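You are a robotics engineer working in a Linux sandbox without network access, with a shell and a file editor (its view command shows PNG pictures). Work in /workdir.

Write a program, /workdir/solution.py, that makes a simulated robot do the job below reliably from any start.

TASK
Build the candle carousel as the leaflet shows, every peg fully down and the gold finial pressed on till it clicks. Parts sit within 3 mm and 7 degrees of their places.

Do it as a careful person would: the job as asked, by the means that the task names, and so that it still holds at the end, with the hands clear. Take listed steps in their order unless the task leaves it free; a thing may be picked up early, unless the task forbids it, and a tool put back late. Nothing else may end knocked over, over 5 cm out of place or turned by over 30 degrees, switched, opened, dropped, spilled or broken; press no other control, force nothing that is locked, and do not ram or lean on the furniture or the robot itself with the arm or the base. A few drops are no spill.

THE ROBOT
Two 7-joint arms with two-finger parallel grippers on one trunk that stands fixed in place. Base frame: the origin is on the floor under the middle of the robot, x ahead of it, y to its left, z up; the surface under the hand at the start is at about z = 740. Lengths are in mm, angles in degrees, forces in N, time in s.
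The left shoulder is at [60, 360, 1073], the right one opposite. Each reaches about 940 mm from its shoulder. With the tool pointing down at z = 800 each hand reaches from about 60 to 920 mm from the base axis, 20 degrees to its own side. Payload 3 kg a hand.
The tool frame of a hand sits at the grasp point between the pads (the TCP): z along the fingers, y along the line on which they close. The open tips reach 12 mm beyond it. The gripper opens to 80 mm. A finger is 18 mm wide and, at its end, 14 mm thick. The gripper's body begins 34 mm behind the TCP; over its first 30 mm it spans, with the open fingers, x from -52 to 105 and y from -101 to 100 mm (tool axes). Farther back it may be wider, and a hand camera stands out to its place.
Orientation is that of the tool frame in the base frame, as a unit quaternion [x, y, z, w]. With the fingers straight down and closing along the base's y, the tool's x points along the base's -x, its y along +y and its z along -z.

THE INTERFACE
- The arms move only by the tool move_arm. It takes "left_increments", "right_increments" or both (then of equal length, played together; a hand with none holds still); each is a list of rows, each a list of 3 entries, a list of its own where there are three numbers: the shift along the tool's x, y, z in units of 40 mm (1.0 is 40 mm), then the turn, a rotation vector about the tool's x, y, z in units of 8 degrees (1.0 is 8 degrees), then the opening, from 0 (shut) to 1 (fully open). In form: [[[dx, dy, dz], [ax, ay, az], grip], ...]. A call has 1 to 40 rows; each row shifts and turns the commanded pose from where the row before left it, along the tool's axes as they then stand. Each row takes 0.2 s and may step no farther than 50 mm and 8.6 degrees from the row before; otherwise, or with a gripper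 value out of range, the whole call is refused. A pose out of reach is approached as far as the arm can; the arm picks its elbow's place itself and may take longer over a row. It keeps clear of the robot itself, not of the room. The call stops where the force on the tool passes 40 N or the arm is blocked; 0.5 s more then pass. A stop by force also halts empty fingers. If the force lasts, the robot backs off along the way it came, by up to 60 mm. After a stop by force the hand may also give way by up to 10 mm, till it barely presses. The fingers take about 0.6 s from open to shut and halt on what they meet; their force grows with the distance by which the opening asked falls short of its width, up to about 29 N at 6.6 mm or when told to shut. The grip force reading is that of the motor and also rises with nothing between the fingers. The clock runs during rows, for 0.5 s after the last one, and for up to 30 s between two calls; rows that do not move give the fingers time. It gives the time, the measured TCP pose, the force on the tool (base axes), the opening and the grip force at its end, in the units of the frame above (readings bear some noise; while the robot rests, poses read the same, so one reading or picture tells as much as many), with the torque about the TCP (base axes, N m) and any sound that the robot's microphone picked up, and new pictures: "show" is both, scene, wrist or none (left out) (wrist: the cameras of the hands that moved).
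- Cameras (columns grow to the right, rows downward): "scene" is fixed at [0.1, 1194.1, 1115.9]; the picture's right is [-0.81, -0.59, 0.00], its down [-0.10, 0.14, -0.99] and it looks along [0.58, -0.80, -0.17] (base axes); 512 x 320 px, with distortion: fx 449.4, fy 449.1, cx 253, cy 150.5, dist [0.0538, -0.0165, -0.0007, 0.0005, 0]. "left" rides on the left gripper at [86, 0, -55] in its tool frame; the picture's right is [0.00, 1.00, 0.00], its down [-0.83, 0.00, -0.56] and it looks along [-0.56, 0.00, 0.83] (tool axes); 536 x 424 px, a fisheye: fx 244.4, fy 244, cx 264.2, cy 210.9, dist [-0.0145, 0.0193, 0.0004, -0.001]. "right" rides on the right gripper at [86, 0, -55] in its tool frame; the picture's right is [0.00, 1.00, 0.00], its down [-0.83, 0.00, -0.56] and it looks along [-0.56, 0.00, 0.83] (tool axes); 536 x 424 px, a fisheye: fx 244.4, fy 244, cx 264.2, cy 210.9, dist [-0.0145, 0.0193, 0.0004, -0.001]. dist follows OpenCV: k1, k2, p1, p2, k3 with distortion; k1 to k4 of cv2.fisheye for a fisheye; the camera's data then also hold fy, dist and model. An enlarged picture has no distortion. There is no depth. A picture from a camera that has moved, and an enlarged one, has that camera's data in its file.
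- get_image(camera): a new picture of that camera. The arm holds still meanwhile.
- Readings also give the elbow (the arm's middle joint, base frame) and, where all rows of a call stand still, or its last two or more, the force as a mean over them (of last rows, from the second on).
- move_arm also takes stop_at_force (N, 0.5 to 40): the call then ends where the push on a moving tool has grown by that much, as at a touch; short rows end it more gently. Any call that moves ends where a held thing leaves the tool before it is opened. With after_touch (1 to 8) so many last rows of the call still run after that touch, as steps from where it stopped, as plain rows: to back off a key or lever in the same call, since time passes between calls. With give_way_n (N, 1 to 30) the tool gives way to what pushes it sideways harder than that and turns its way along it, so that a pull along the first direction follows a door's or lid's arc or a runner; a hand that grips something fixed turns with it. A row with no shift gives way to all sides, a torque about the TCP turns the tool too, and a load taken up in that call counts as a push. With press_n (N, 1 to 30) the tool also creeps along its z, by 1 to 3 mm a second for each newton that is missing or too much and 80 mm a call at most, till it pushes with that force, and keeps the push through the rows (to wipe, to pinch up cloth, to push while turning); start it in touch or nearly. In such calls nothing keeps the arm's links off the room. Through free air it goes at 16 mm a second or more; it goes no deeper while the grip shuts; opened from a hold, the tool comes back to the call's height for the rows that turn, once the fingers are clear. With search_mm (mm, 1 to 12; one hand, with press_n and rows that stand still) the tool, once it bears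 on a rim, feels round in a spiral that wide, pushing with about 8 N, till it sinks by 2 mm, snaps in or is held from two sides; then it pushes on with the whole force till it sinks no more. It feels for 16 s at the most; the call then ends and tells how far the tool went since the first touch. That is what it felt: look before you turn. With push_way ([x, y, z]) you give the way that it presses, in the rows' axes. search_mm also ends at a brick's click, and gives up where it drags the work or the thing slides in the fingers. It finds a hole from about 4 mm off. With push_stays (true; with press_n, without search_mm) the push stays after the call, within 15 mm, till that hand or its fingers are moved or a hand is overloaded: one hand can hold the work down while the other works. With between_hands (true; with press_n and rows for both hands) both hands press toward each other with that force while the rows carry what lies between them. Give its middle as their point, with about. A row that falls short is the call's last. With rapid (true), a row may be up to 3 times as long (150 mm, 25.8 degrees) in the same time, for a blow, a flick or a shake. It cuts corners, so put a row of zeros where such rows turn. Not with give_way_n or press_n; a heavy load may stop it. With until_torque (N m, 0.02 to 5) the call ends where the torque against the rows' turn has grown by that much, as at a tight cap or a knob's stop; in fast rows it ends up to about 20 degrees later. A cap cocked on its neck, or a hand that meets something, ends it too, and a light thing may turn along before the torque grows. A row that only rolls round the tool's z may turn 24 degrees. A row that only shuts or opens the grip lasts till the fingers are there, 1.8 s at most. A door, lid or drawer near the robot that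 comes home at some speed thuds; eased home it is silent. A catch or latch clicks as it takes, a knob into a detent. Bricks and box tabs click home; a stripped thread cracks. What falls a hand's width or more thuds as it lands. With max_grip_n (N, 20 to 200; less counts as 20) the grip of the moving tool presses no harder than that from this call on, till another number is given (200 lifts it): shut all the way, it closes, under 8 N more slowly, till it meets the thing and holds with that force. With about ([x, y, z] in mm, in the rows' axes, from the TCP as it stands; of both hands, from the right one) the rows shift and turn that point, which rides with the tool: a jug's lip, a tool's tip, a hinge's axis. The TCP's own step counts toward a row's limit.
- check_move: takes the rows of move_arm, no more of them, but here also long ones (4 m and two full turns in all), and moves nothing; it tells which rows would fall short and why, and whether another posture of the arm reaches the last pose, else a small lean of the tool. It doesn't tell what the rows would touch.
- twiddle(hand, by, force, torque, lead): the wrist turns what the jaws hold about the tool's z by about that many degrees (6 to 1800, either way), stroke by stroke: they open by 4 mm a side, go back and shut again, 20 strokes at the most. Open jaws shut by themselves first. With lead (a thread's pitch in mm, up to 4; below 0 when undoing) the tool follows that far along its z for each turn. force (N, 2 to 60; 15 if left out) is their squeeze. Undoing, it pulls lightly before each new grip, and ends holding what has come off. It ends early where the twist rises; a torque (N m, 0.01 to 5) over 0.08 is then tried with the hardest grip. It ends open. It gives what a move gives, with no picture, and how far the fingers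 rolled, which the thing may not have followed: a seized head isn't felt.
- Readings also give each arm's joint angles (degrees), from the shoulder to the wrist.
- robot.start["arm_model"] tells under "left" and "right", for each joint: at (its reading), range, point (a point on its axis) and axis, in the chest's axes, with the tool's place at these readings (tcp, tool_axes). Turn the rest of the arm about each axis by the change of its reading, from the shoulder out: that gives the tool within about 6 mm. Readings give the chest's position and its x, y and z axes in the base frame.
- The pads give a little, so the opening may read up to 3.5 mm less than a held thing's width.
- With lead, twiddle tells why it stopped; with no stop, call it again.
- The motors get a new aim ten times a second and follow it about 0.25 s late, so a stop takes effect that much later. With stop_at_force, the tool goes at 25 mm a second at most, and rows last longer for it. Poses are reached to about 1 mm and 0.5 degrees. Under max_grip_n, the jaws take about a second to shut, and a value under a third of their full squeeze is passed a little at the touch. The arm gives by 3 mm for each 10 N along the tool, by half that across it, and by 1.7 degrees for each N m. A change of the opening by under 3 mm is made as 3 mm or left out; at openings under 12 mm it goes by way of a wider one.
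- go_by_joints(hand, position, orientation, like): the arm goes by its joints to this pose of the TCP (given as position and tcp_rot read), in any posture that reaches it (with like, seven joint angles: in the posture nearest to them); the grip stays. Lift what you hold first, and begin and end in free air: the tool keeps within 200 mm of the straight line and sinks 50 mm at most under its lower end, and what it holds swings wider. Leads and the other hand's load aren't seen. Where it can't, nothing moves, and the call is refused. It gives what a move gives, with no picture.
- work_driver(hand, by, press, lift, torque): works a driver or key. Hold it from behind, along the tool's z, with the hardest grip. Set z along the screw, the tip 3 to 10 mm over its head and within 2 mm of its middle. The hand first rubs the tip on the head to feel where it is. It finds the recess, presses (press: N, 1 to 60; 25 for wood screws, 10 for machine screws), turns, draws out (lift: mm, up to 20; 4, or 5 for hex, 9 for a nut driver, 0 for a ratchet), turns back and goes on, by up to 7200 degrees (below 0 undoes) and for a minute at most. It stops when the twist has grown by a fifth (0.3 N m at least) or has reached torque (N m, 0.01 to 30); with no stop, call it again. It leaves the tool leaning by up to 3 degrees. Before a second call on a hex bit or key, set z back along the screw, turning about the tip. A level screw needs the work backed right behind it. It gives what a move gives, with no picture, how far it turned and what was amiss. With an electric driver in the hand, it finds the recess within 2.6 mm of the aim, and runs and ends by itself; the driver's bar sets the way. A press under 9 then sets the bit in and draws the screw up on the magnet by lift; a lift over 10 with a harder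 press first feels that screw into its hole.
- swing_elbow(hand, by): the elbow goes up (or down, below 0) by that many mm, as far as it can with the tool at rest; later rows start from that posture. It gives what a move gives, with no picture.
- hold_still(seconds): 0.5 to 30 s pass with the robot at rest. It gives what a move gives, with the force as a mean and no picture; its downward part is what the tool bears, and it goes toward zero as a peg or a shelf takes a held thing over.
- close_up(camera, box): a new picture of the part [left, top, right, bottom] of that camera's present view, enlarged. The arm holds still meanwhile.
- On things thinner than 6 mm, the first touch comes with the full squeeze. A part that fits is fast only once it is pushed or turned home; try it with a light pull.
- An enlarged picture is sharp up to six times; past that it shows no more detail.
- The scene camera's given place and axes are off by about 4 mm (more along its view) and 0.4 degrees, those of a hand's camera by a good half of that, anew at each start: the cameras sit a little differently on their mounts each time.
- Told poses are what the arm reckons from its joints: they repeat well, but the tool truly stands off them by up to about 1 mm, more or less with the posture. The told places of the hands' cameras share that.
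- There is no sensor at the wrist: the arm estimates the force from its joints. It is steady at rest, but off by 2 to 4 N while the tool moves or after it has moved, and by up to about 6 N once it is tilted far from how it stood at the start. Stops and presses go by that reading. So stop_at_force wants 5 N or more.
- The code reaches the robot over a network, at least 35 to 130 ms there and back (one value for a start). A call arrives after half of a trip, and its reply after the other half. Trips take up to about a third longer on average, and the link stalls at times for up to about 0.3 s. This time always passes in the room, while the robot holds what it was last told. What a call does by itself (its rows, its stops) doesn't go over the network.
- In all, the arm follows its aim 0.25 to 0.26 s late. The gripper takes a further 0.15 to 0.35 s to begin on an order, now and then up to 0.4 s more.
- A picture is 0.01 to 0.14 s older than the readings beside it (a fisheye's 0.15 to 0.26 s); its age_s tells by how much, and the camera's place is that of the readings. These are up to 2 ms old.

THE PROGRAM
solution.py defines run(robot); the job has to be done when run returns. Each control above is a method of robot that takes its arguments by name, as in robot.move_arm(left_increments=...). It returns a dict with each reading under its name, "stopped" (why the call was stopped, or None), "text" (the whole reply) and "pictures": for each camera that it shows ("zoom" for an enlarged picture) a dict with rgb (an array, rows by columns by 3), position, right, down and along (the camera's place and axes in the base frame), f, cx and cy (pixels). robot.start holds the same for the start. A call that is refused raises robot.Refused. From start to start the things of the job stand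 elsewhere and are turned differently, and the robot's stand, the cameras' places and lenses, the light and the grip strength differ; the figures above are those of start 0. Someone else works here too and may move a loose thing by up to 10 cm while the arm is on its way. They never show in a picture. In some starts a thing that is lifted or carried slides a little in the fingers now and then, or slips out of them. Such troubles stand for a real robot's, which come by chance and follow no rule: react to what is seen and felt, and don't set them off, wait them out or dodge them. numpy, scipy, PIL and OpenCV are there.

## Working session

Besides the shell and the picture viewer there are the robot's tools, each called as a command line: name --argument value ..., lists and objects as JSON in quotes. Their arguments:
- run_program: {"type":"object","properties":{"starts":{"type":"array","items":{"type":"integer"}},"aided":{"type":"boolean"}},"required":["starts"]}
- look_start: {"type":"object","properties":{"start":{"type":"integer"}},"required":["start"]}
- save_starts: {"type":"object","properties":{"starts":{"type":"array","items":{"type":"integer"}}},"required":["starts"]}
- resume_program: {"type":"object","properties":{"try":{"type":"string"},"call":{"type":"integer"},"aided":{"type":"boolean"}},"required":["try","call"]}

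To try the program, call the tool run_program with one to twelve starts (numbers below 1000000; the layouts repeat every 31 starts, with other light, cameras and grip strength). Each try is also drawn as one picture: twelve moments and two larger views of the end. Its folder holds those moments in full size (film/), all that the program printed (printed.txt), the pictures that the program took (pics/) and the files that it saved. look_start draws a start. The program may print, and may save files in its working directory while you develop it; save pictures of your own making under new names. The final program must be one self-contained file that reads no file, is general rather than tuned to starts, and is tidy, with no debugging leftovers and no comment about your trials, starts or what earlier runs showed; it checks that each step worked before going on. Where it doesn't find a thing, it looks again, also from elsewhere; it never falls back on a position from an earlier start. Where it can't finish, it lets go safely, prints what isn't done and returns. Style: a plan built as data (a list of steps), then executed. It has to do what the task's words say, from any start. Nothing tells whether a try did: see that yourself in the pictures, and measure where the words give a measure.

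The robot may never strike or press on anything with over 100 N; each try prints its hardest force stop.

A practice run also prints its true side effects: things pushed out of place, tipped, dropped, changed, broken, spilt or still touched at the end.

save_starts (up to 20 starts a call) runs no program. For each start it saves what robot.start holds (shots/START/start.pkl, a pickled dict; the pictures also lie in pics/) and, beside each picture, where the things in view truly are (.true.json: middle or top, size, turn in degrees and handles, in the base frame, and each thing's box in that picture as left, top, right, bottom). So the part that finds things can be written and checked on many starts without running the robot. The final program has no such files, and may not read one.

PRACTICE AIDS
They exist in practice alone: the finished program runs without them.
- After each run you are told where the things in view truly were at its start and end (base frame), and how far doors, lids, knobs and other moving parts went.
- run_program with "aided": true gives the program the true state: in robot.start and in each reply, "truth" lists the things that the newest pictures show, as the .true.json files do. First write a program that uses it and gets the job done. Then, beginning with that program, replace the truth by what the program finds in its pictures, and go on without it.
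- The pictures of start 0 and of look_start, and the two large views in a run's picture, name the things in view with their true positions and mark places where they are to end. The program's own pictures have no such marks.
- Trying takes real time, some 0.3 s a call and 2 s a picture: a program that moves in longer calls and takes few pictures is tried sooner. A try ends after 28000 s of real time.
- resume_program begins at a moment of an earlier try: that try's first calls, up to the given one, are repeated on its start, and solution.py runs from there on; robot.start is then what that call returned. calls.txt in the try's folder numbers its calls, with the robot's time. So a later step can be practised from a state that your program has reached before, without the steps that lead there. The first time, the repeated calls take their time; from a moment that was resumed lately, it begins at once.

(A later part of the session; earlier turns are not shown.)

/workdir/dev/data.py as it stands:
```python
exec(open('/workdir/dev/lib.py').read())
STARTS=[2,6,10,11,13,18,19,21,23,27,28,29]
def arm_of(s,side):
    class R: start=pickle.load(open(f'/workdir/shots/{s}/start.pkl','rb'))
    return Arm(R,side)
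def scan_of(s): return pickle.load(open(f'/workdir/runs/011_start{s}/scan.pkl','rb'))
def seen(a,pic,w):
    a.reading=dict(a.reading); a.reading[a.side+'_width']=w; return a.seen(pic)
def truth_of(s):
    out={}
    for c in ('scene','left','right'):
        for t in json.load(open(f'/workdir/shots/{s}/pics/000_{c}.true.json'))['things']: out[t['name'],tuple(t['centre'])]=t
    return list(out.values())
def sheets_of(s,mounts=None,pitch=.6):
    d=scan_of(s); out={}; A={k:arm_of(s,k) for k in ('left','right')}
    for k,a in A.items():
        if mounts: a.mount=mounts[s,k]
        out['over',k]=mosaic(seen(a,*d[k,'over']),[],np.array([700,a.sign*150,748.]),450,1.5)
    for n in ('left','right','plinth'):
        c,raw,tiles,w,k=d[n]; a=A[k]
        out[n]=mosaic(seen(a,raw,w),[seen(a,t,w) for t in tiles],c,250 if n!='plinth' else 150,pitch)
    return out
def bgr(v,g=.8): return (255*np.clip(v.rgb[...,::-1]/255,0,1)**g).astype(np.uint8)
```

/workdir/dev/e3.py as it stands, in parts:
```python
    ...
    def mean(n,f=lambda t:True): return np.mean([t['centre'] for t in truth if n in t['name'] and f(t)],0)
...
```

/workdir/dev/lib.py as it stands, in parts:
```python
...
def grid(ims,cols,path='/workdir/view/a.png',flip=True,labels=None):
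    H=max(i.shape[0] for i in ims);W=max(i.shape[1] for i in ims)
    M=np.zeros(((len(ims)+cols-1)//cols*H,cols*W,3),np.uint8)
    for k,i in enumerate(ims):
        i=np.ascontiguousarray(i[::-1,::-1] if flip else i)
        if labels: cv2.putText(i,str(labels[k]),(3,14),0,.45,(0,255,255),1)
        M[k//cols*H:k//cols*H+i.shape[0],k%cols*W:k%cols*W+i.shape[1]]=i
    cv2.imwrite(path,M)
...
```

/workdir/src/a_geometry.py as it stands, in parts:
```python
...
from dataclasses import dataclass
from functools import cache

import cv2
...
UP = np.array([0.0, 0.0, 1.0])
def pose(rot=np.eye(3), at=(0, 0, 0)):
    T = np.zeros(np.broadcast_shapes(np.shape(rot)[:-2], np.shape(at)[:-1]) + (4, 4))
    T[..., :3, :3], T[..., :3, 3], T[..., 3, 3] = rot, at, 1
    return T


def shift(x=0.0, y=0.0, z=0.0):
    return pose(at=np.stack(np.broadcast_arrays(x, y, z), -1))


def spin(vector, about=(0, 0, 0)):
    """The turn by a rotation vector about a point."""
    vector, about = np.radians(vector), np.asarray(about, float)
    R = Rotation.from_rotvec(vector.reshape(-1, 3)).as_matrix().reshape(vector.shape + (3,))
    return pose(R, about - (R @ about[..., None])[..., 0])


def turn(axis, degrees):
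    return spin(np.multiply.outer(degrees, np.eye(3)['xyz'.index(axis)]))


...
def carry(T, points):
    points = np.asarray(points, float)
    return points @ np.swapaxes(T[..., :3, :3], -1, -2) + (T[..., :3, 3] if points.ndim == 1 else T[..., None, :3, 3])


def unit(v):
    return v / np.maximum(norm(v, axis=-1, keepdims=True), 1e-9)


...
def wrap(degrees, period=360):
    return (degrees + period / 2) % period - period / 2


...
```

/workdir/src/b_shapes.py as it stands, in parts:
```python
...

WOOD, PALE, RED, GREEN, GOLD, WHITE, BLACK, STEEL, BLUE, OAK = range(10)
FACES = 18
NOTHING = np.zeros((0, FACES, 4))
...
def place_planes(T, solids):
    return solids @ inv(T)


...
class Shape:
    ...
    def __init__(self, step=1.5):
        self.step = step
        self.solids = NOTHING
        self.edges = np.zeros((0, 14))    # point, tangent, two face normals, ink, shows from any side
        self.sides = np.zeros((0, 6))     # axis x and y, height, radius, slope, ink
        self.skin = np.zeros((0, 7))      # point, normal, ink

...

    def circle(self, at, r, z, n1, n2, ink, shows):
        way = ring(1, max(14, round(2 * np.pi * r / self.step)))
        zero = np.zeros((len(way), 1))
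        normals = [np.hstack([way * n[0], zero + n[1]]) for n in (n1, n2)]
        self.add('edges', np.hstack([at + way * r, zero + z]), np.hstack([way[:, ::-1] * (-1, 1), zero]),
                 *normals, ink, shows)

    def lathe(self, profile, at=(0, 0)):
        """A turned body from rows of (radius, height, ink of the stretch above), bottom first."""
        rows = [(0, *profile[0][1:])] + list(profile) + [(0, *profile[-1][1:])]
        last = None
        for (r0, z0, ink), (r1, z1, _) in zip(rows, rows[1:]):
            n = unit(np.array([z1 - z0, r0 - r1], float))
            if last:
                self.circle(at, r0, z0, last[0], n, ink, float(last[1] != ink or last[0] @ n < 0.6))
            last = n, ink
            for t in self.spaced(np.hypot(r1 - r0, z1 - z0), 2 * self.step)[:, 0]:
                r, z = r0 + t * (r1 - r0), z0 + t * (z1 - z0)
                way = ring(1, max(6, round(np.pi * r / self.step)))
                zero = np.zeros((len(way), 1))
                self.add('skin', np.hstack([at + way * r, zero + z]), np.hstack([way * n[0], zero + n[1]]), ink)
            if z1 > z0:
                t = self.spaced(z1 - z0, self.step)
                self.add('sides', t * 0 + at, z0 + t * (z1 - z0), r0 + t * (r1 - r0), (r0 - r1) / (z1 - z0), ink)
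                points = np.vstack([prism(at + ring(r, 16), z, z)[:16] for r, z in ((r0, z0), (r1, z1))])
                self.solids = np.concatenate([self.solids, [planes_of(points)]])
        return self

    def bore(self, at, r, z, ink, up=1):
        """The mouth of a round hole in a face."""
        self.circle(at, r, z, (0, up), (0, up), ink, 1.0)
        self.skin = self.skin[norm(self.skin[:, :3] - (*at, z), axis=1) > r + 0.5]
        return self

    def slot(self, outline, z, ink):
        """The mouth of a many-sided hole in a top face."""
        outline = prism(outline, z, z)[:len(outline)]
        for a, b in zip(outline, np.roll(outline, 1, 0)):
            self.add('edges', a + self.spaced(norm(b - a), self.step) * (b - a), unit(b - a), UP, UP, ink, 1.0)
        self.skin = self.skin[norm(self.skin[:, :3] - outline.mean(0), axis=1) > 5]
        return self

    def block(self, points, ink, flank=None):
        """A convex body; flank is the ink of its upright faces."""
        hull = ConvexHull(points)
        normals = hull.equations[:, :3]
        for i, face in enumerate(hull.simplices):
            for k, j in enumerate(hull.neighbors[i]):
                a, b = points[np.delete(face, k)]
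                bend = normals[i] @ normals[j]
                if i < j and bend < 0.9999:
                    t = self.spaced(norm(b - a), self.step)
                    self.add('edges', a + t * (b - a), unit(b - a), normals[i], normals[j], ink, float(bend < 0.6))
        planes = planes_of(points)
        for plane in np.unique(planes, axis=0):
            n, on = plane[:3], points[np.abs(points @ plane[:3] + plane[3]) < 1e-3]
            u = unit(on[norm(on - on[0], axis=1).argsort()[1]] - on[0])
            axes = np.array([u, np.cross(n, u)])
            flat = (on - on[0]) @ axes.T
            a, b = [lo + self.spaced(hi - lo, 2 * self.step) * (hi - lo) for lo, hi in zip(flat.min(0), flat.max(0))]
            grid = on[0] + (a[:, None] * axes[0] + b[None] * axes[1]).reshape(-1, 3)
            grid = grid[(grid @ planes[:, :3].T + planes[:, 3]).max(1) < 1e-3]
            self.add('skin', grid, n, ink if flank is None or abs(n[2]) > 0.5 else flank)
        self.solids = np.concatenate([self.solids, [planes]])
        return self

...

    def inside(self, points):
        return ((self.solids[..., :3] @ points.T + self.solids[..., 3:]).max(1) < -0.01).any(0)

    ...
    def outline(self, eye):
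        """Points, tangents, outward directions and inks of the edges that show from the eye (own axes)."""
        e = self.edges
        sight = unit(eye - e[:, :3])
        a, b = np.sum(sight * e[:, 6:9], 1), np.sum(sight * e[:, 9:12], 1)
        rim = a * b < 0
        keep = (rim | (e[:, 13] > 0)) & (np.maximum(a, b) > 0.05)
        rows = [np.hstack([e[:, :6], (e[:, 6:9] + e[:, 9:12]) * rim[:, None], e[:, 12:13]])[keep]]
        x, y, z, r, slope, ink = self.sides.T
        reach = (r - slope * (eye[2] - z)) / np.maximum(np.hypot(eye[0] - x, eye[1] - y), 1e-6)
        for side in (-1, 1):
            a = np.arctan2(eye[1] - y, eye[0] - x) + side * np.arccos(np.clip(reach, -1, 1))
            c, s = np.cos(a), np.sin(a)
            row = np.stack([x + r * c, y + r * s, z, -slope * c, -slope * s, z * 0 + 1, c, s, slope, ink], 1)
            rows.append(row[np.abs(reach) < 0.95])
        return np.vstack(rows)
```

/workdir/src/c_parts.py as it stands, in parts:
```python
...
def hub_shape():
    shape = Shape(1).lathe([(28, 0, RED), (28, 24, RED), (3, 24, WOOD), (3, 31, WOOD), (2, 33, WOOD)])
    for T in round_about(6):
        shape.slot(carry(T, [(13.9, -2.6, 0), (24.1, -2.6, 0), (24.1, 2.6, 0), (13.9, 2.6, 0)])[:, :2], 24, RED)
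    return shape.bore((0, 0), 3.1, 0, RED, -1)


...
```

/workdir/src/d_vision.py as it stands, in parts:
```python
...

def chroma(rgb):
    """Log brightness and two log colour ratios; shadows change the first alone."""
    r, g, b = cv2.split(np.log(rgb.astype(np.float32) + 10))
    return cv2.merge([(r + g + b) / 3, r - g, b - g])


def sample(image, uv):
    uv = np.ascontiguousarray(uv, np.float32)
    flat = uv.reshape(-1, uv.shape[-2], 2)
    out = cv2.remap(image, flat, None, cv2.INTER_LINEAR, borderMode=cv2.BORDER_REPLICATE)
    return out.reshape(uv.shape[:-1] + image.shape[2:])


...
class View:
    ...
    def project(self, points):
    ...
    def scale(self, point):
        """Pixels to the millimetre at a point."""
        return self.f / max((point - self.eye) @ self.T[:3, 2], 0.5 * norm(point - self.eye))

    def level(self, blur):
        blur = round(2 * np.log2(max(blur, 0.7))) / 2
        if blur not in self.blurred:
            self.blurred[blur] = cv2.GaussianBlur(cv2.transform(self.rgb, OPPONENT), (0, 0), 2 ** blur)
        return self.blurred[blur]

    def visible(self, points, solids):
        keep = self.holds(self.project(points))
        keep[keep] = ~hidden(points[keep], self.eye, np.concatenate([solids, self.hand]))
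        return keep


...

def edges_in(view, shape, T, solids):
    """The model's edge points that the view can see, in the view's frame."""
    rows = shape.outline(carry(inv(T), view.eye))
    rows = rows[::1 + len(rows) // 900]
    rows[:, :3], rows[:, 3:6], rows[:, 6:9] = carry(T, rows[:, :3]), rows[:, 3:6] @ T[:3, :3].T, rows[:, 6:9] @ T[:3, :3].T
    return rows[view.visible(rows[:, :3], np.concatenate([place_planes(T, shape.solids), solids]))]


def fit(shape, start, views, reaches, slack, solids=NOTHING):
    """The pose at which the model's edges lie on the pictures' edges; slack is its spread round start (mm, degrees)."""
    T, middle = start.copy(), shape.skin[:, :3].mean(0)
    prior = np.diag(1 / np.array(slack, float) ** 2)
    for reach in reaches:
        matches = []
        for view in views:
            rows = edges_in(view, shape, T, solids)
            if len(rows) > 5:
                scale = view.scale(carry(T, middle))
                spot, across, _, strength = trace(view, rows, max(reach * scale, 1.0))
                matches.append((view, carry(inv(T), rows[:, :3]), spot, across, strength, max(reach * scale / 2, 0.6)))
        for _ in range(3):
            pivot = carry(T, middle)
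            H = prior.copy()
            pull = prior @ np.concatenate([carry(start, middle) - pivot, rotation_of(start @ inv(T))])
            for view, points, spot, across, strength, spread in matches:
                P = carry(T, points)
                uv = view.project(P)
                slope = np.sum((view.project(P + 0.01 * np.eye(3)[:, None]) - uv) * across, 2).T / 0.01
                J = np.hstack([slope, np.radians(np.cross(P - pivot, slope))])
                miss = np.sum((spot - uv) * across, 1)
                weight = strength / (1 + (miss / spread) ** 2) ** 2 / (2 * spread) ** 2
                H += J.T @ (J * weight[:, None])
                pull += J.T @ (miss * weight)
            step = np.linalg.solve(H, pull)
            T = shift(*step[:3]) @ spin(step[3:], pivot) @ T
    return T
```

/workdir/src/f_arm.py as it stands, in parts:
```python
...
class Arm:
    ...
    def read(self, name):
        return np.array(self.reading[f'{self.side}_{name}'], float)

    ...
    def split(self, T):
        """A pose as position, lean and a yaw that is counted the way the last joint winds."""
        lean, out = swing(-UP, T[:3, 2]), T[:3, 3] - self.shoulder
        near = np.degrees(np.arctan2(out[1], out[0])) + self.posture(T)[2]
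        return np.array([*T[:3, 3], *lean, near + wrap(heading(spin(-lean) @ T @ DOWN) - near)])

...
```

View /workdir/view/a.png

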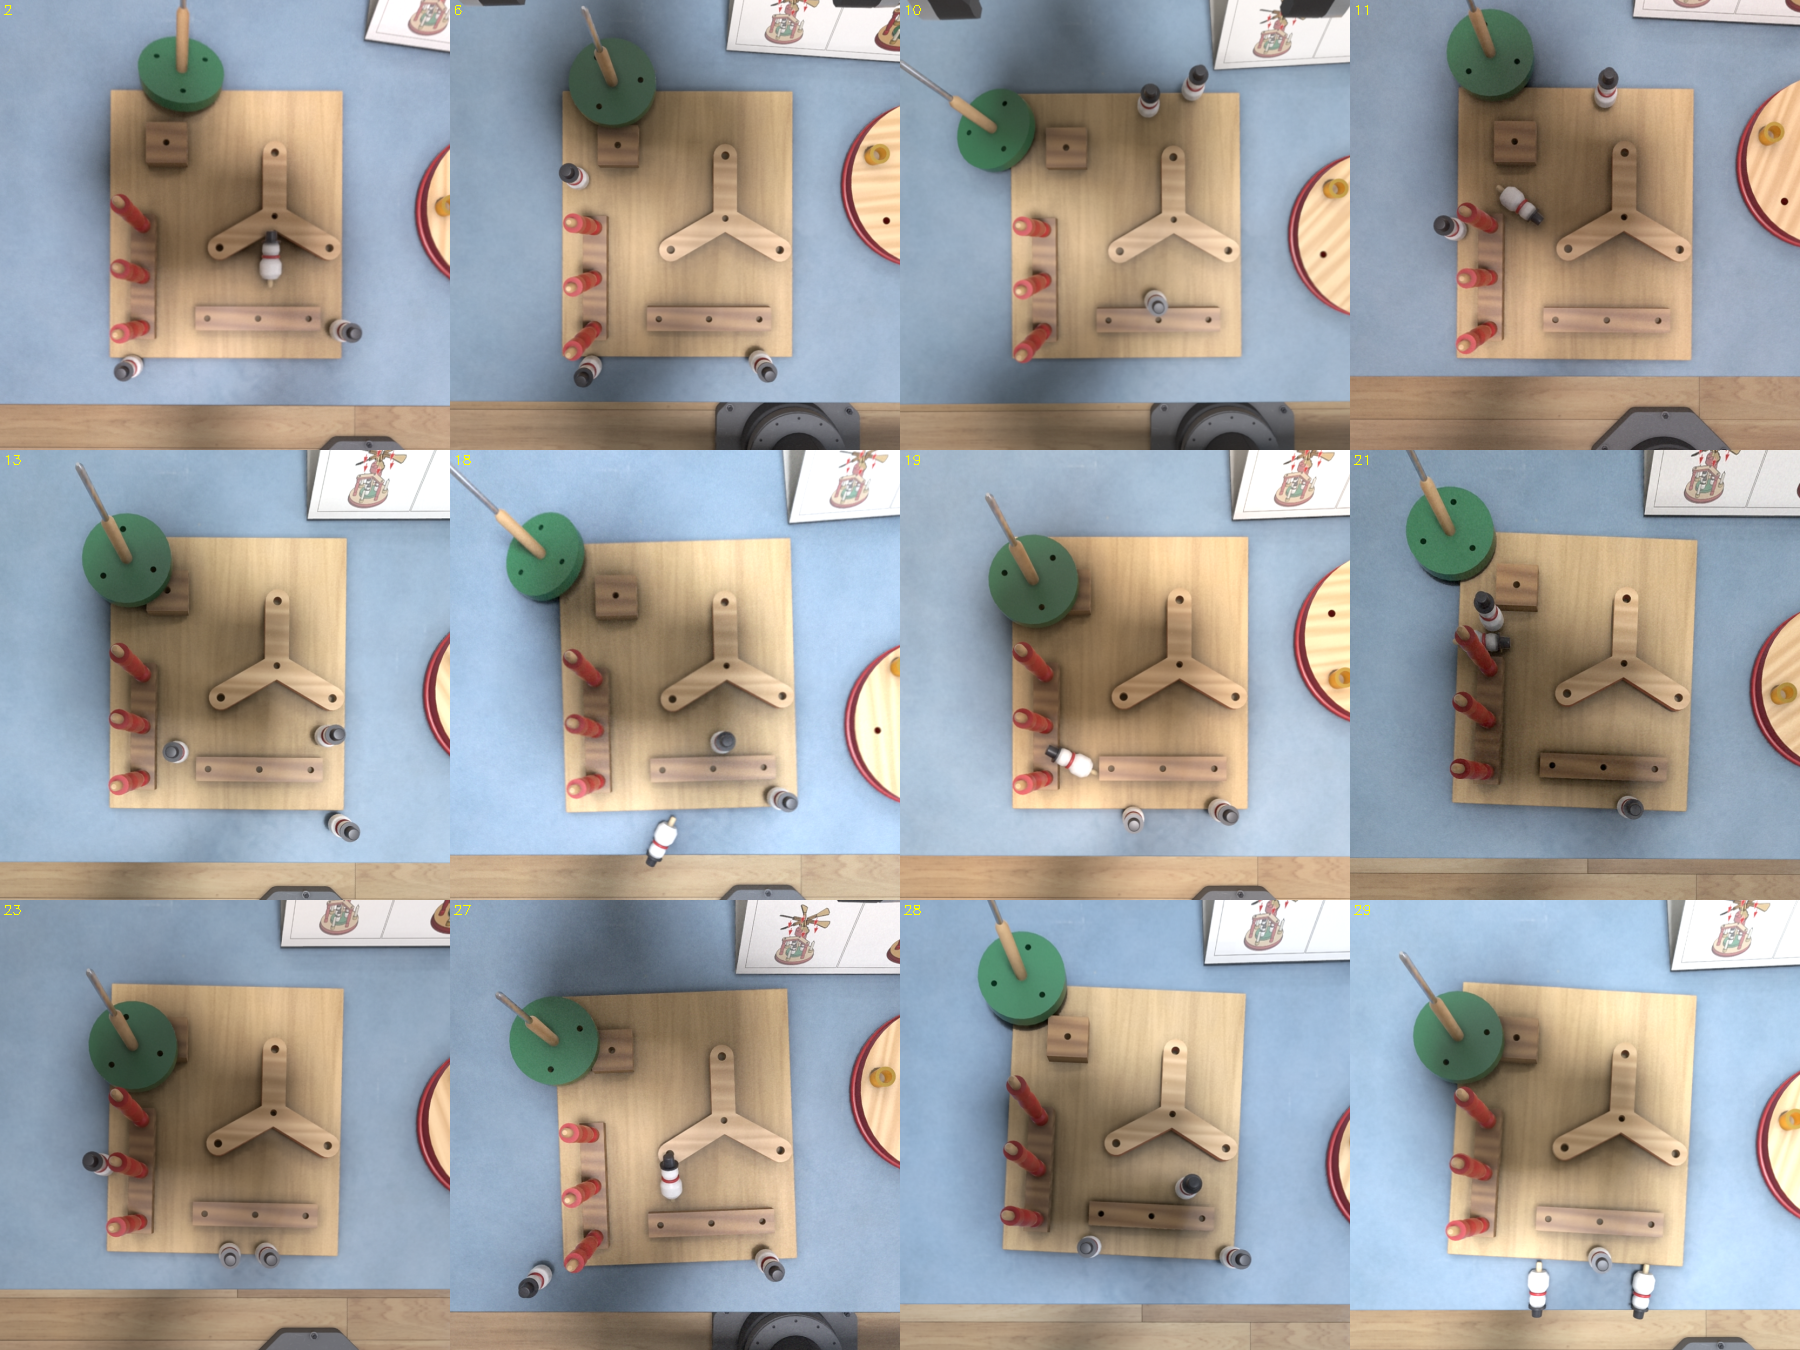

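View /workdir/view/b.png

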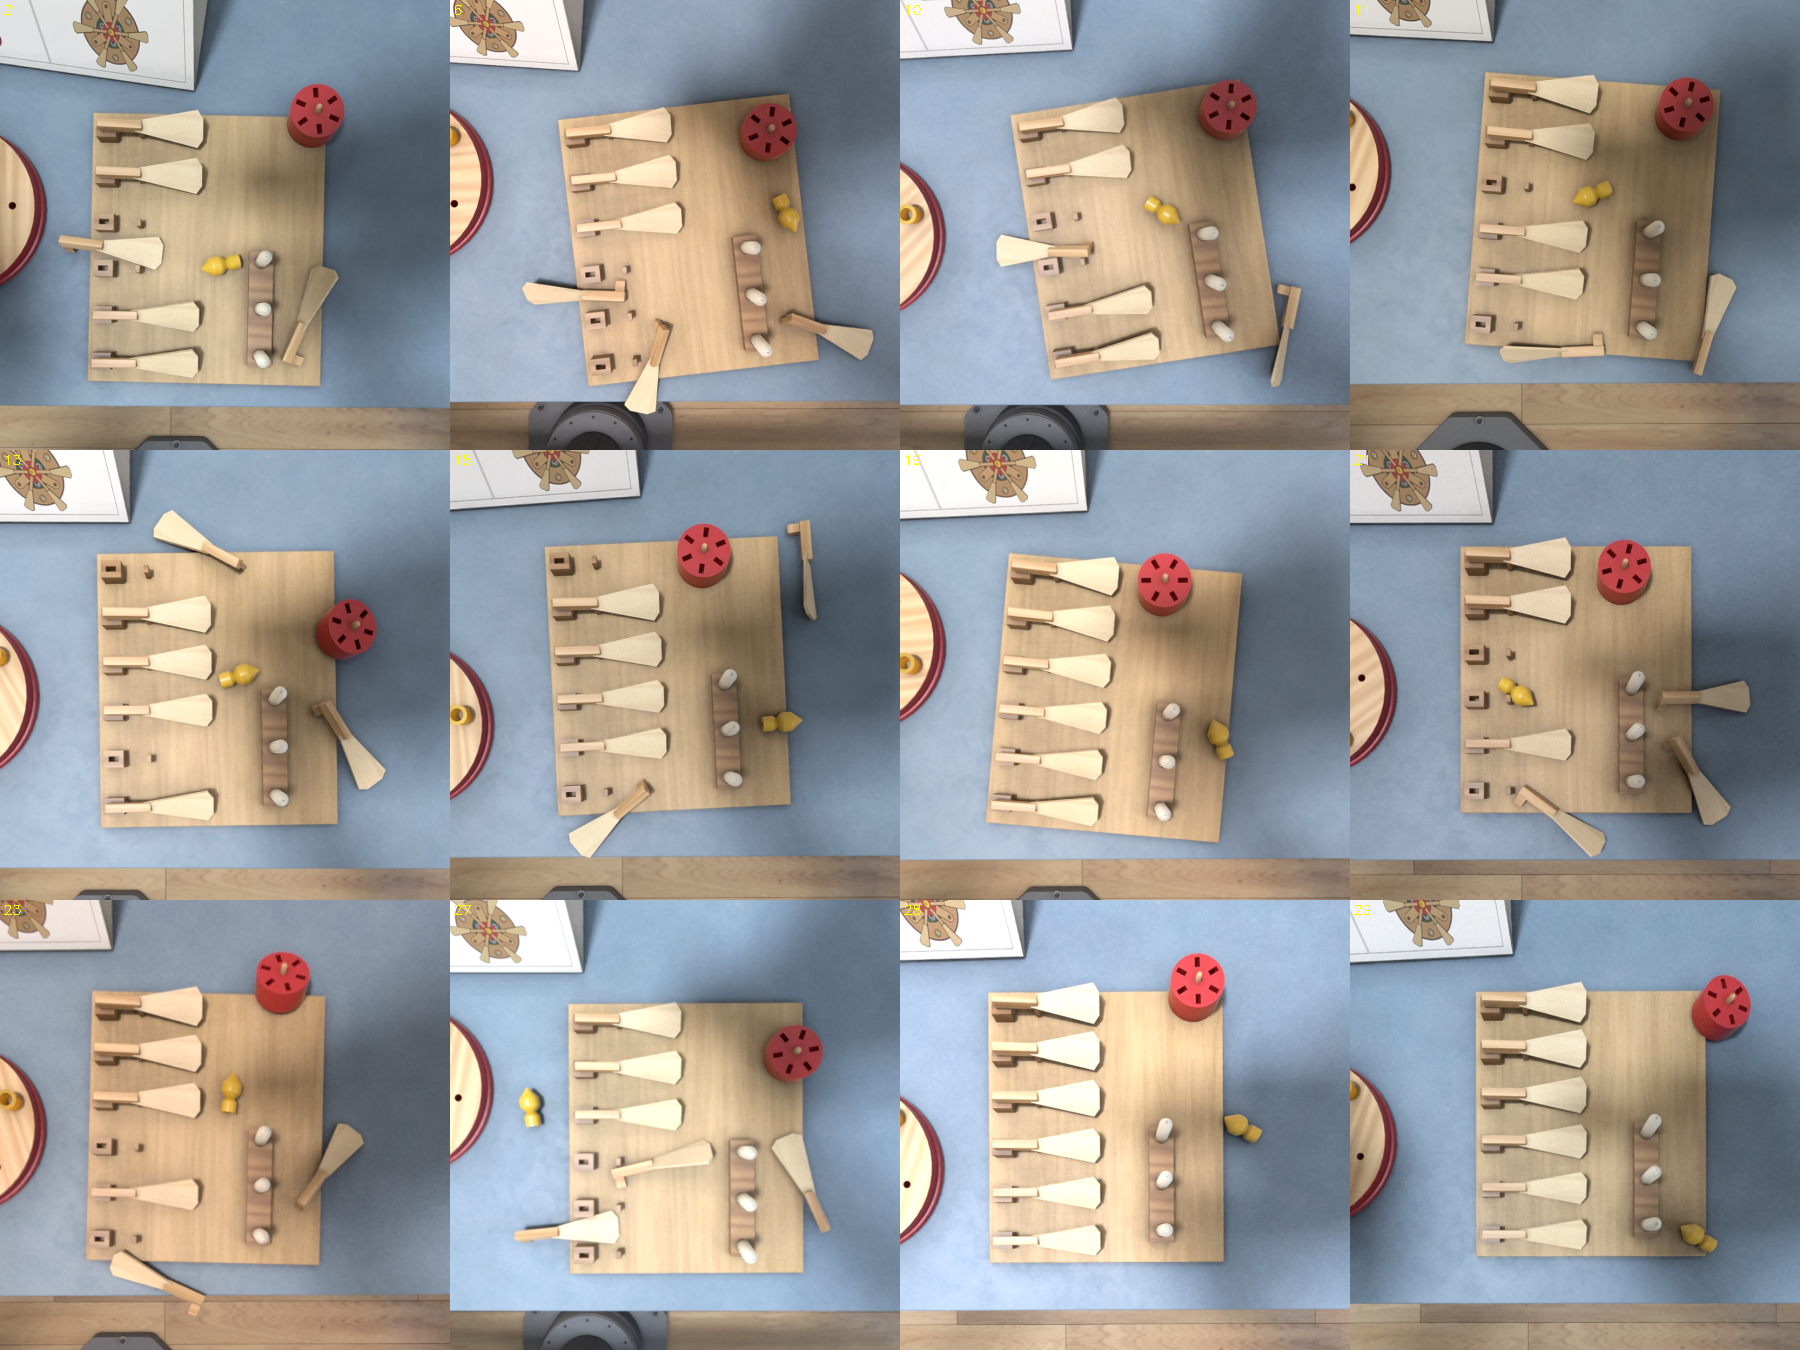

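View /workdir/view/c.png

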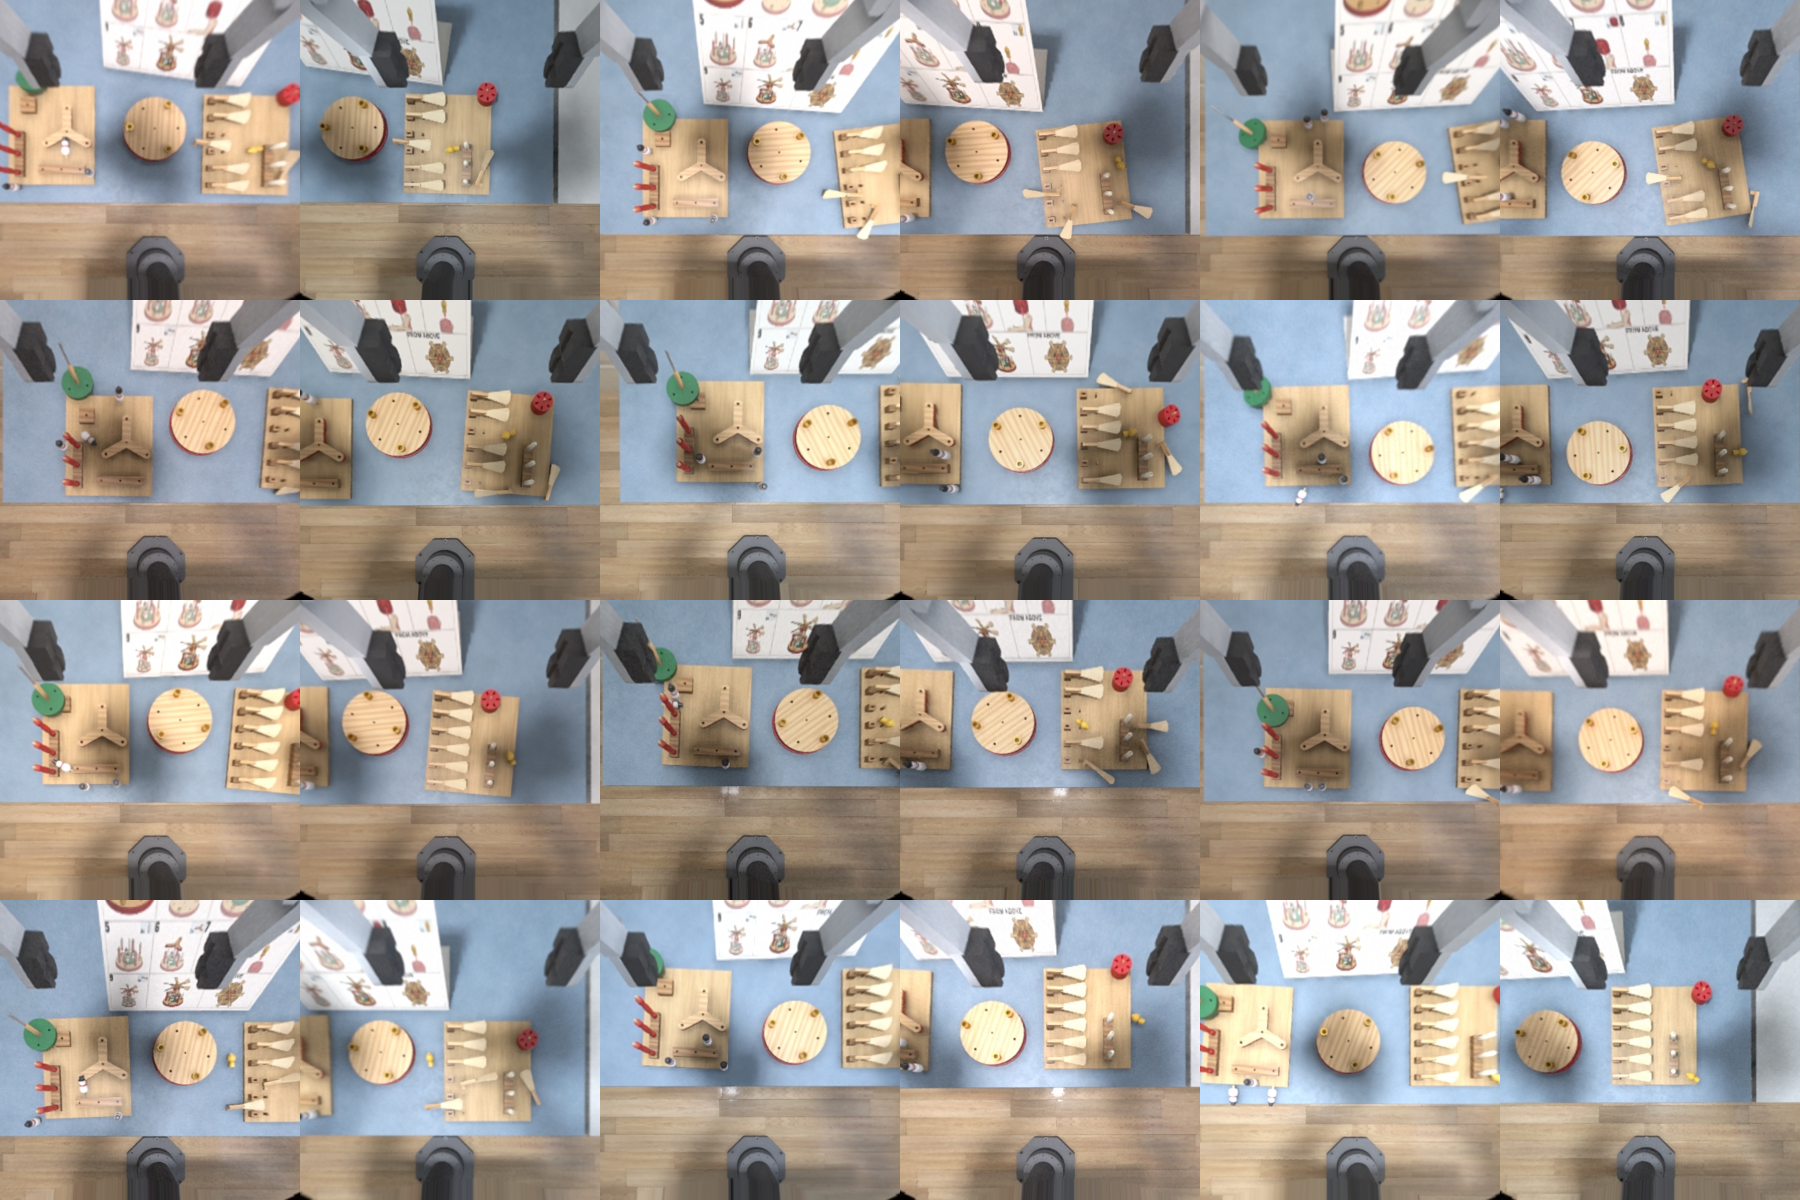

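```bash
cd /workdir
cat >> dev/data.py <<'E'
SH={n:globals()[n+'_shape']() for n in 'plinth turntable snowman pillar candle canopy hub finial vane left_tray right_tray leaflet'.split()}
def true_poses(s):
    tr=truth_of(s); out=[]
    g=lambda n:[t for t in tr if t['name'].endswith(n)]
    t=g('plinth')[0]; out.append(('plinth',shift(*t['centre'][:2],740)@turn('z',t['yaw']+90)))
    t=g('canopy')[0]; R=turn('z',t['yaw']+90); C=shift(*t['centre'][:2],756)@R@shift(-17); out.append(('canopy',C))
    out.append(('left_tray',C@shift(-5,52,-16)))
    for t in g('pillar'): out.append(('pillar',shift(*t['centre'])@shift(z=-52)))
    for n,h in (('snowman',30),('turntable',70),('hub',16.5)):
        for t in g(n):
            if t['tilt']==0: out.append((n,shift(*t['centre'])@turn('z',t['yaw']+(90 if n=='turntable' else 0))@shift(z=-h)))
    V=[shift(*t['centre'])@turn('z',t['yaw'])@turn('y',3)@shift(-50,0,-2) for t in g('vane') if t['tilt']<5]
    out+=[('vane',T) for T in V]
    return out
E
cat > /tmp/v.py <<'E'
exec(open('dev/data.py').read())
names='WOOD PALE RED GREEN GOLD WHITE BLACK STEEL BLUE OAK'.split()
import collections
st=collections.defaultdict(list); casts=[]
for s in STARTS:
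    sh=sheets_of(s); tp=true_poses(s)
    sol=np.concatenate([place_planes(T,SH[n].solids) for n,T in tp])
    for k in ('left','right','plinth'):
        v=sh[k]; c=chroma(v.rgb); 
        blue=(c[...,2]-c[...,1]>.25)&(c[...,1]<0); ref=np.median(c[blue],0); casts.append(ref)
        c[...,0]-=cv2.GaussianBlur(c[...,0],(0,0),50)
        c2=c.copy(); c2[...,1:]-=ref[1:]
        st['table','BLUE'].append(np.hstack([c[blue][::300],c2[blue][::300,1:]]))
        for n,T in tp:
            sk=SH[n].skin[::1+len(SH[n].skin)//500]; P=carry(T,sk[:,:3]); N=sk[:,3:6]@T[:3,:3].T
            ok=np.sum(N*unit(v.eye-P),1)>.5
            ok[ok]=v.visible(P[ok],sol)
            if ok.sum()<5: continue
            uv=v.project(P[ok]); col=np.hstack([sample(c,uv[None])[0],sample(c2,uv[None])[0][:,1:]])
            for i in np.unique(sk[ok,6]): st[n,names[int(i)]].append(col[sk[ok,6]==i])
print(np.mean(casts,0),np.std(casts,0),np.min(casts,0),np.max(casts,0))
for k,v in st.items():
    a=np.vstack(v); q=np.percentile(a,[16,50,84],axis=0); print('%-22s'%str(k),len(a),q[1],(q[2]-q[0])/2, 'between',np.std([np.median(x,0) for x in v if len(x)>3],0))
E
python3 /tmp/v.py
```

```text
[ 5.06 -0.15  0.14] [0.14 0.02 0.01] [ 4.79 -0.19  0.12] [ 5.32 -0.12  0.18]
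('table', 'BLUE')      26067 [ 0.02 -0.16  0.14  0.   -0.  ] [0.05 0.02 0.02 0.01 0.01] between [0.01 0.02 0.01 0.   0.  ]
('plinth', 'WOOD')     2306 [ 0.09  0.2  -0.27  0.35 -0.42] [0.14 0.04 0.04 0.03 0.04] between [0.12 0.04 0.03 0.04 0.02]
('plinth', 'RED')      234 [-0.58  0.7   0.1   0.86 -0.04] [0.45 0.43 0.07 0.42 0.07] between [0.3  0.37 0.07 0.37 0.07]
('plinth', 'GOLD')     60 [-0.12  0.25 -0.78  0.39 -0.93] [0.34 0.12 0.28 0.12 0.28] between [0. 0. 0. 0. 0.]
('canopy', 'WOOD')     1692 [ 0.13  0.21 -0.27  0.37 -0.42] [0.12 0.04 0.04 0.03 0.04] between [0.02 0.03 0.03 0.02 0.03]
('left_tray', 'WOOD')  232 [-0.07  0.24 -0.22  0.39 -0.36] [0.2  0.05 0.07 0.05 0.07] between [0.06 0.03 0.03 0.02 0.03]
('left_tray', 'OAK')   1684 [ 0.06  0.19 -0.28  0.34 -0.43] [0.12 0.04 0.04 0.02 0.04] between [0.01 0.03 0.02 0.01 0.01]
('pillar', 'WOOD')     179 [-0.01  0.27 -0.25  0.42 -0.39] [0.24 0.19 0.11 0.19 0.11] between [0.15 0.17 0.11 0.17 0.11]
('pillar', 'RED')      888 [-0.35  0.81 -0.13  0.96 -0.28] [0.28 0.37 0.14 0.37 0.14] between [0.12 0.17 0.06 0.17 0.06]
('snowman', 'RED')     118 [-0.07  0.09 -0.    0.24 -0.15] [0.38 0.17 0.05 0.18 0.05] between [0.18 0.16 0.03 0.15 0.03]
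('snowman', 'WHITE')   346 [ 0.06  0.07 -0.02  0.22 -0.16] [0.28 0.1  0.05 0.1  0.05] between [0.16 0.06 0.05 0.06 0.05]
('snowman', 'BLACK')   713 [-0.37  0.01  0.05  0.16 -0.09] [0.36 0.06 0.04 0.05 0.04] between [0.23 0.03 0.02 0.02 0.01]
('hub', 'WOOD')        19 [ 0.21  0.33 -0.26  0.45 -0.39] [0.31 0.38 0.15 0.38 0.15] between nan
('hub', 'RED')         882 [-0.15  1.01  0.05  1.17 -0.1 ] [0.07 0.12 0.04 0.12 0.03] between [0.03 0.08 0.02 0.08 0.01]
('vane', 'WOOD')       1362 [ 0.21  0.18 -0.24  0.33 -0.38] [0.17 0.05 0.06 0.03 0.05] between [0.1  0.04 0.05 0.03 0.04]
('vane', 'PALE')       4941 [ 0.25  0.1  -0.19  0.26 -0.33] [0.06 0.05 0.03 0.03 0.02] between [0.04 0.05 0.03 0.04 0.02]
('turntable', 'WOOD')  55 [ 0.05  0.22 -0.32  0.39 -0.47] [0.18 0.04 0.03 0.03 0.03] between [0.09 0.03 0.02 0.01 0.02]
('turntable', 'GREEN') 1179 [-0.18 -0.39 -0.27 -0.23 -0.41] [0.09 0.15 0.04 0.13 0.05] between [0.02 0.11 0.03 0.1  0.03]
('turntable', 'STEEL') 37 [-0.05 -0.06  0.08  0.1  -0.07] [0.19 0.13 0.12 0.14 0.13] between [0.1  0.1  0.1  0.11 0.1 ]
numpy/_core/_methods.py:222: RuntimeWarning: Degrees of freedom <= 0 for slice
  ret = _var(a, axis=axis, dtype=dtype, out=out, ddof=ddof,
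numpy/_core/_methods.py:180: RuntimeWarning: invalid value encountered in divide
  arrmean = um.true_divide(arrmean, div, out=arrmean,
numpy/_core/_methods.py:214: RuntimeWarning: invalid value encountered in scalar divide
  ret = ret.dtype.type(ret / rcount)
```

```bash
cd /workdir; python3 - <<'E'
s=open('/workdir/src/d_vision.py').read()
s=s.replace("import cache\n","import cache, cached_property\n")
s=s.replace('''def chroma(rgb):
    """Log brightness and two log colour ratios; shadows change the first alone."""
    r, g, b = cv2.split(np.log(rgb.astype(np.float32) + 10))
    return cv2.merge([(r + g + b) / 3, r - g, b - g])
''','''WAYS = 8
# For each ink the range of log brightness over its surroundings, of log red / green and of log blue / green.
INKS = {WOOD: ((-2, 2), (0.11, 0.36), (-0.4, -0.14)), PALE: ((-0.1, 2), (0.03, 0.16), (-0.24, -0.1)),
        RED: ((-3, 2), (0.42, 3), (-0.25, 0.3)), GREEN: ((-3, 2), (-3, -0.15), (-0.6, -0.12)),
        GOLD: ((-3, 2), (0.08, 0.7), (-3, -0.52)), WHITE: ((-0.2, 3), (-0.05, 0.15), (-0.12, 0.07)),
        BLACK: ((-4, -0.15), (-0.06, 0.1), (-0.06, 0.1)), STEEL: ((-3, 3), (-0.15, 0.2), (-0.2, 0.15)),
        BLUE: ((-1, 1), (-0.26, -0.09), (0.09, 0.24))}
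''')
s=s.replace('''    def visible(self''','''    @cached_property
    def colour(self):
        r, g, b = cv2.split(np.log(cv2.GaussianBlur(self.rgb, (0, 0), 1) + 10))
        light = (r + g + b) / 3
        return light - cv2.blur(light, (161, 161)), r - g, b - g

    @cached_property
    def paint(self):
        """For each ink, how well each pixel matches it."""
        def match(ranges):
            off = [(c - np.clip(c, *r)) / s for c, r, s in zip(self.colour, ranges, (0.25, 0.05, 0.05))]
            return np.exp(-0.5 * sum(o * o for o in off))
        return np.stack([match(INKS[ink]) for ink in sorted(INKS)])

    @cached_property
    def gaps(self):
        """For each direction, how far each pixel is from an edge that runs that way."""
        image = self.level(1)
        dx, dy = [cv2.Sobel(image, -1, *d) / (image[..., :1] + 20) * 1000 for d in ((1, 0), (0, 1))]
        edge = cv2.Canny(dx.astype(np.int16), dy.astype(np.int16), 90, 170, L2gradient=True) > 0
        way = np.arctan2(2 * (dx * dy).sum(2), (dx * dx - dy * dy).sum(2)) / (2 * np.pi) * WAYS
        masks = [np.uint8(~edge | (np.abs(wrap(way - k, WAYS)) > 0.9)) for k in range(WAYS)]
        return np.stack([cv2.distanceTransform(mask, cv2.DIST_L2, 3) for mask in masks])

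    def look_up(self, maps, layers, points):
        u, v = np.moveaxis(np.clip(self.project(points) + 0.5, 0, self.size - 1).astype(int), -1, 0)
        return maps[layers, v, u]

    def visible(self''')
a=s.index('def edges_in'); b=s.index('def fit(')
s=s[:a]+'''def placed(rows, T, count):
    """At most so many of the rows of point, directions and ink, moved by T."""
    rows = rows[np.linspace(0, len(rows) - 1, min(count, len(rows))).astype(int)]
    return np.hstack([carry(T, rows[:, :3]), rows[:, 3:6] @ T[:3, :3].T, rows[:, -1:]])


def edges_in(view, shape, T, solids, count=900):
    """The model's edge points that the view can see."""
    rows = placed(shape.outline(carry(inv(T), view.eye)), T, count)
    return rows[view.visible(rows[:, :3], np.concatenate([place_planes(T, shape.solids), solids]))]


def rate(shape, poses, views, reach, solids=NOTHING, count=100):
    """How well the pictures bear out each of some poses that lie near the first one, from 0 to 1."""
    T, moves = poses[0], poses @ inv(poses[0])
    edge, paint, edge_count, paint_count = np.zeros(len(poses)), np.zeros(len(poses)), 0, 0
    for view in views:
        rows = edges_in(view, shape, T, solids, count)
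        if len(rows) < 3:
            continue
        along = view.project(rows[:, :3] + 0.1 * rows[:, 3:6]) - view.project(rows[:, :3])
        ways = np.round(np.arctan2(along[:, 0], -along[:, 1]) / np.pi * WAYS).astype(int) % WAYS
        gaps = view.look_up(view.gaps, ways, carry(moves, rows[:, :3])) / max(reach * view.scale(rows[0, :3]), 1)
        edge, edge_count = edge + (1 / (1 + gaps * gaps)).sum(1), edge_count + len(rows)
        facing = np.sum(shape.skin[:, 3:6] * unit(carry(inv(T), view.eye) - shape.skin[:, :3]), 1) > 0.3
        rows = placed(shape.skin[facing], T, count // 2)
        rows = rows[view.visible(rows[:, :3], np.concatenate([place_planes(T, shape.solids), solids]))]
        paint = paint + view.look_up(view.paint, rows[:, 6].astype(int), carry(moves, rows[:, :3])).sum(1)
        paint_count += len(rows)
    return edge / (edge_count + 0.1 * count) * (0.2 + 0.8 * paint / (paint_count + 1))


def polish(shape, T, views, spreads, slack, solids=NOTHING):
    """A random search round T in ever smaller spreads (mm); slack caps its steps (mm, degrees)."""
    random = np.random.default_rng(0)
    for spread in spreads:
        arms = carry(T, shape.skin[::5, :3]) - carry(T, shape.middle)
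        inertia, axes = np.linalg.eigh(np.eye(3) * np.sum(arms * arms) - arms.T @ arms)
        steps = random.normal(size=(300, 6)) * spread * (np.arange(300) > 0)[:, None]
        steps[:, 3:] = steps[:, 3:] * np.minimum(np.degrees(np.sqrt(len(arms) / inertia)), 5) @ axes.T
        steps *= np.minimum(1, np.array(slack) / steps.std(0))

        def moved(step):
            return pose(at=step[..., :3]) @ spin(step[..., 3:], carry(T, shape.middle)) @ T
        score = rate(shape, moved(steps), views, 0.6 * spread, solids, 160)
        T = moved(steps[np.argsort(-score)[:5]].mean(0))
    return T


'''+s[b:]
s=s.replace("shape.skin[:, :3].mean(0)\n    prior","shape.middle\n    prior")
open('/workdir/src/d_vision.py','w').write(s)
s=open('/workdir/src/a_geometry.py').read()
s=s.replace("import cache\n","import cache, cached_property\n")
open('/workdir/src/a_geometry.py','w').write(s)
s=open('/workdir/src/b_shapes.py').read()
s=s.replace("BLUE, OAK = range(10)","BLUE = range(9)")
s=s.replace('''    def inside(self''','''    @cached_property
    def middle(self):
        return self.skin[:, :3].mean(0)

    def inside(self''')
s=s.replace('''        rim = a * b < 0
        keep = (rim | (e[:, 13] > 0)) & (np.maximum(a, b) > 0.05)
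        rows = [np.hstack([e[:, :6], (e[:, 6:9] + e[:, 9:12]) * rim[:, None], e[:, 12:13]])[keep]]
        x, y, z, r, slope, ink = self.sides.T''','''        rows = [e[((a * b < 0) | (e[:, 12] > 0)) & (np.maximum(a, b) > 0.05), :6]]
        x, y, z, r, slope = self.sides.T''')
s=s.replace("-slope * s, z * 0 + 1, c, s, slope, ink], 1)","-slope * s, z * 0 + 1], 1)")
s=s.replace('"""Points, tangents, outward directions and inks of the edges','"""Points and tangents of the edges')
s=s.replace("np.zeros((0, 14))    # point, tangent, two face normals, ink, shows","np.zeros((0, 13))    # point, tangent, two face normals, shows").replace("np.zeros((0, 6))     # axis x and y, height, radius, slope, ink","np.zeros((0, 5))     # axis x and y, height, radius, slope")
s=s.replace("def circle(self, at, r, z, n1, n2, ink, shows)","def circle(self, at, r, z, n1, n2, shows)").replace("*normals, ink, shows)","*normals, shows)")
s=s.replace("last[0], n, ink, float(","last[0], n, float(").replace("(r0 - r1) / (z1 - z0), ink)","(r0 - r1) / (z1 - z0))")
s=s.replace("def bore(self, at, r, z, ink, up=1)","def bore(self, at, r, z, up=1)").replace("(0, up), (0, up), ink, 1.0)","(0, up), (0, up), 1.0)")
s=s.replace("def slot(self, outline, z, ink)","def slot(self, outline, z)").replace("UP, UP, ink, 1.0)","UP, UP, 1.0)").replace("normals[j], ink, float(","normals[j], float(")
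open('/workdir/src/b_shapes.py','w').write(s)
import re
s=open('/workdir/src/c_parts.py').read()
s=s.replace('OAK','WOOD')
s=re.sub(r'(bore\((?:\(0, 0\)|hole|cup), [\w.]+, \d+), [A-Z]+',r'\1',s).replace("[:, :2], 24, RED)","[:, :2], 24)")
open('/workdir/src/c_parts.py','w').write('\n\n'+s.strip()+'\n')
E
grep -n "bore\|slot" src/c_parts.py; cat > /tmp/v.py <<'E'
exec(open('dev/data.py').read())
ims=[]
for s,k in ((21,'left'),(2,'right'),(27,'right')):
    v=sheets_of(s)[k]; t=time.time(); g=v.gaps; p=v.paint; print(time.time()-t)
    im=bgr(v); im[(g==0).any(0)]=(0,255,0); ims.append(im[130:720,120:710])
    cols=np.array([(40,90,140),(150,255,255),(0,0,255),(0,200,0),(0,200,255),(255,255,255),(255,0,255),(0,0,0),(160,60,0)],float)
    ims.append(np.clip(np.einsum('kij,kc->ijc',p,cols*np.array([1,.6,1,1,1,1,1,1,1])[:,None]),0,255).astype(np.uint8)[130:720,120:710])
grid(ims[::2]+ims[1::2],3,flip=False)
E
python3 /tmp/v.py
```

```text
4:    shape = Shape(2).lathe([(94.3, 0, RED), (94.3, 3, RED), (92, 6, RED), (92, 20, WOOD)]).bore((0, 0), 3.1, 20)
6:        shape.bore(hole, 4.1, 20).lathe([(10.5, 20, GOLD), (10.5, 33, GOLD)], cup).bore(cup, 6.55, 33)
15:        shape.bore(hole, 3.1, 25).bore(hole, 3.1, 14, -1)
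43:        shape.bore(hole, r, 8).bore(hole, r, 0, -1)
50:        shape.slot(carry(T, [(13.9, -2.6, 0), (24.1, -2.6, 0), (24.1, 2.6, 0), (13.9, 2.6, 0)])[:, :2], 24)
51:    return shape.bore((0, 0), 3.1, 0, -1)
56:                           (0.4, 42.2, GOLD)]).bore((0, 0), 3, 0, -1)
0.21761608123779297
0.2036299705505371
0.19437646865844727
```

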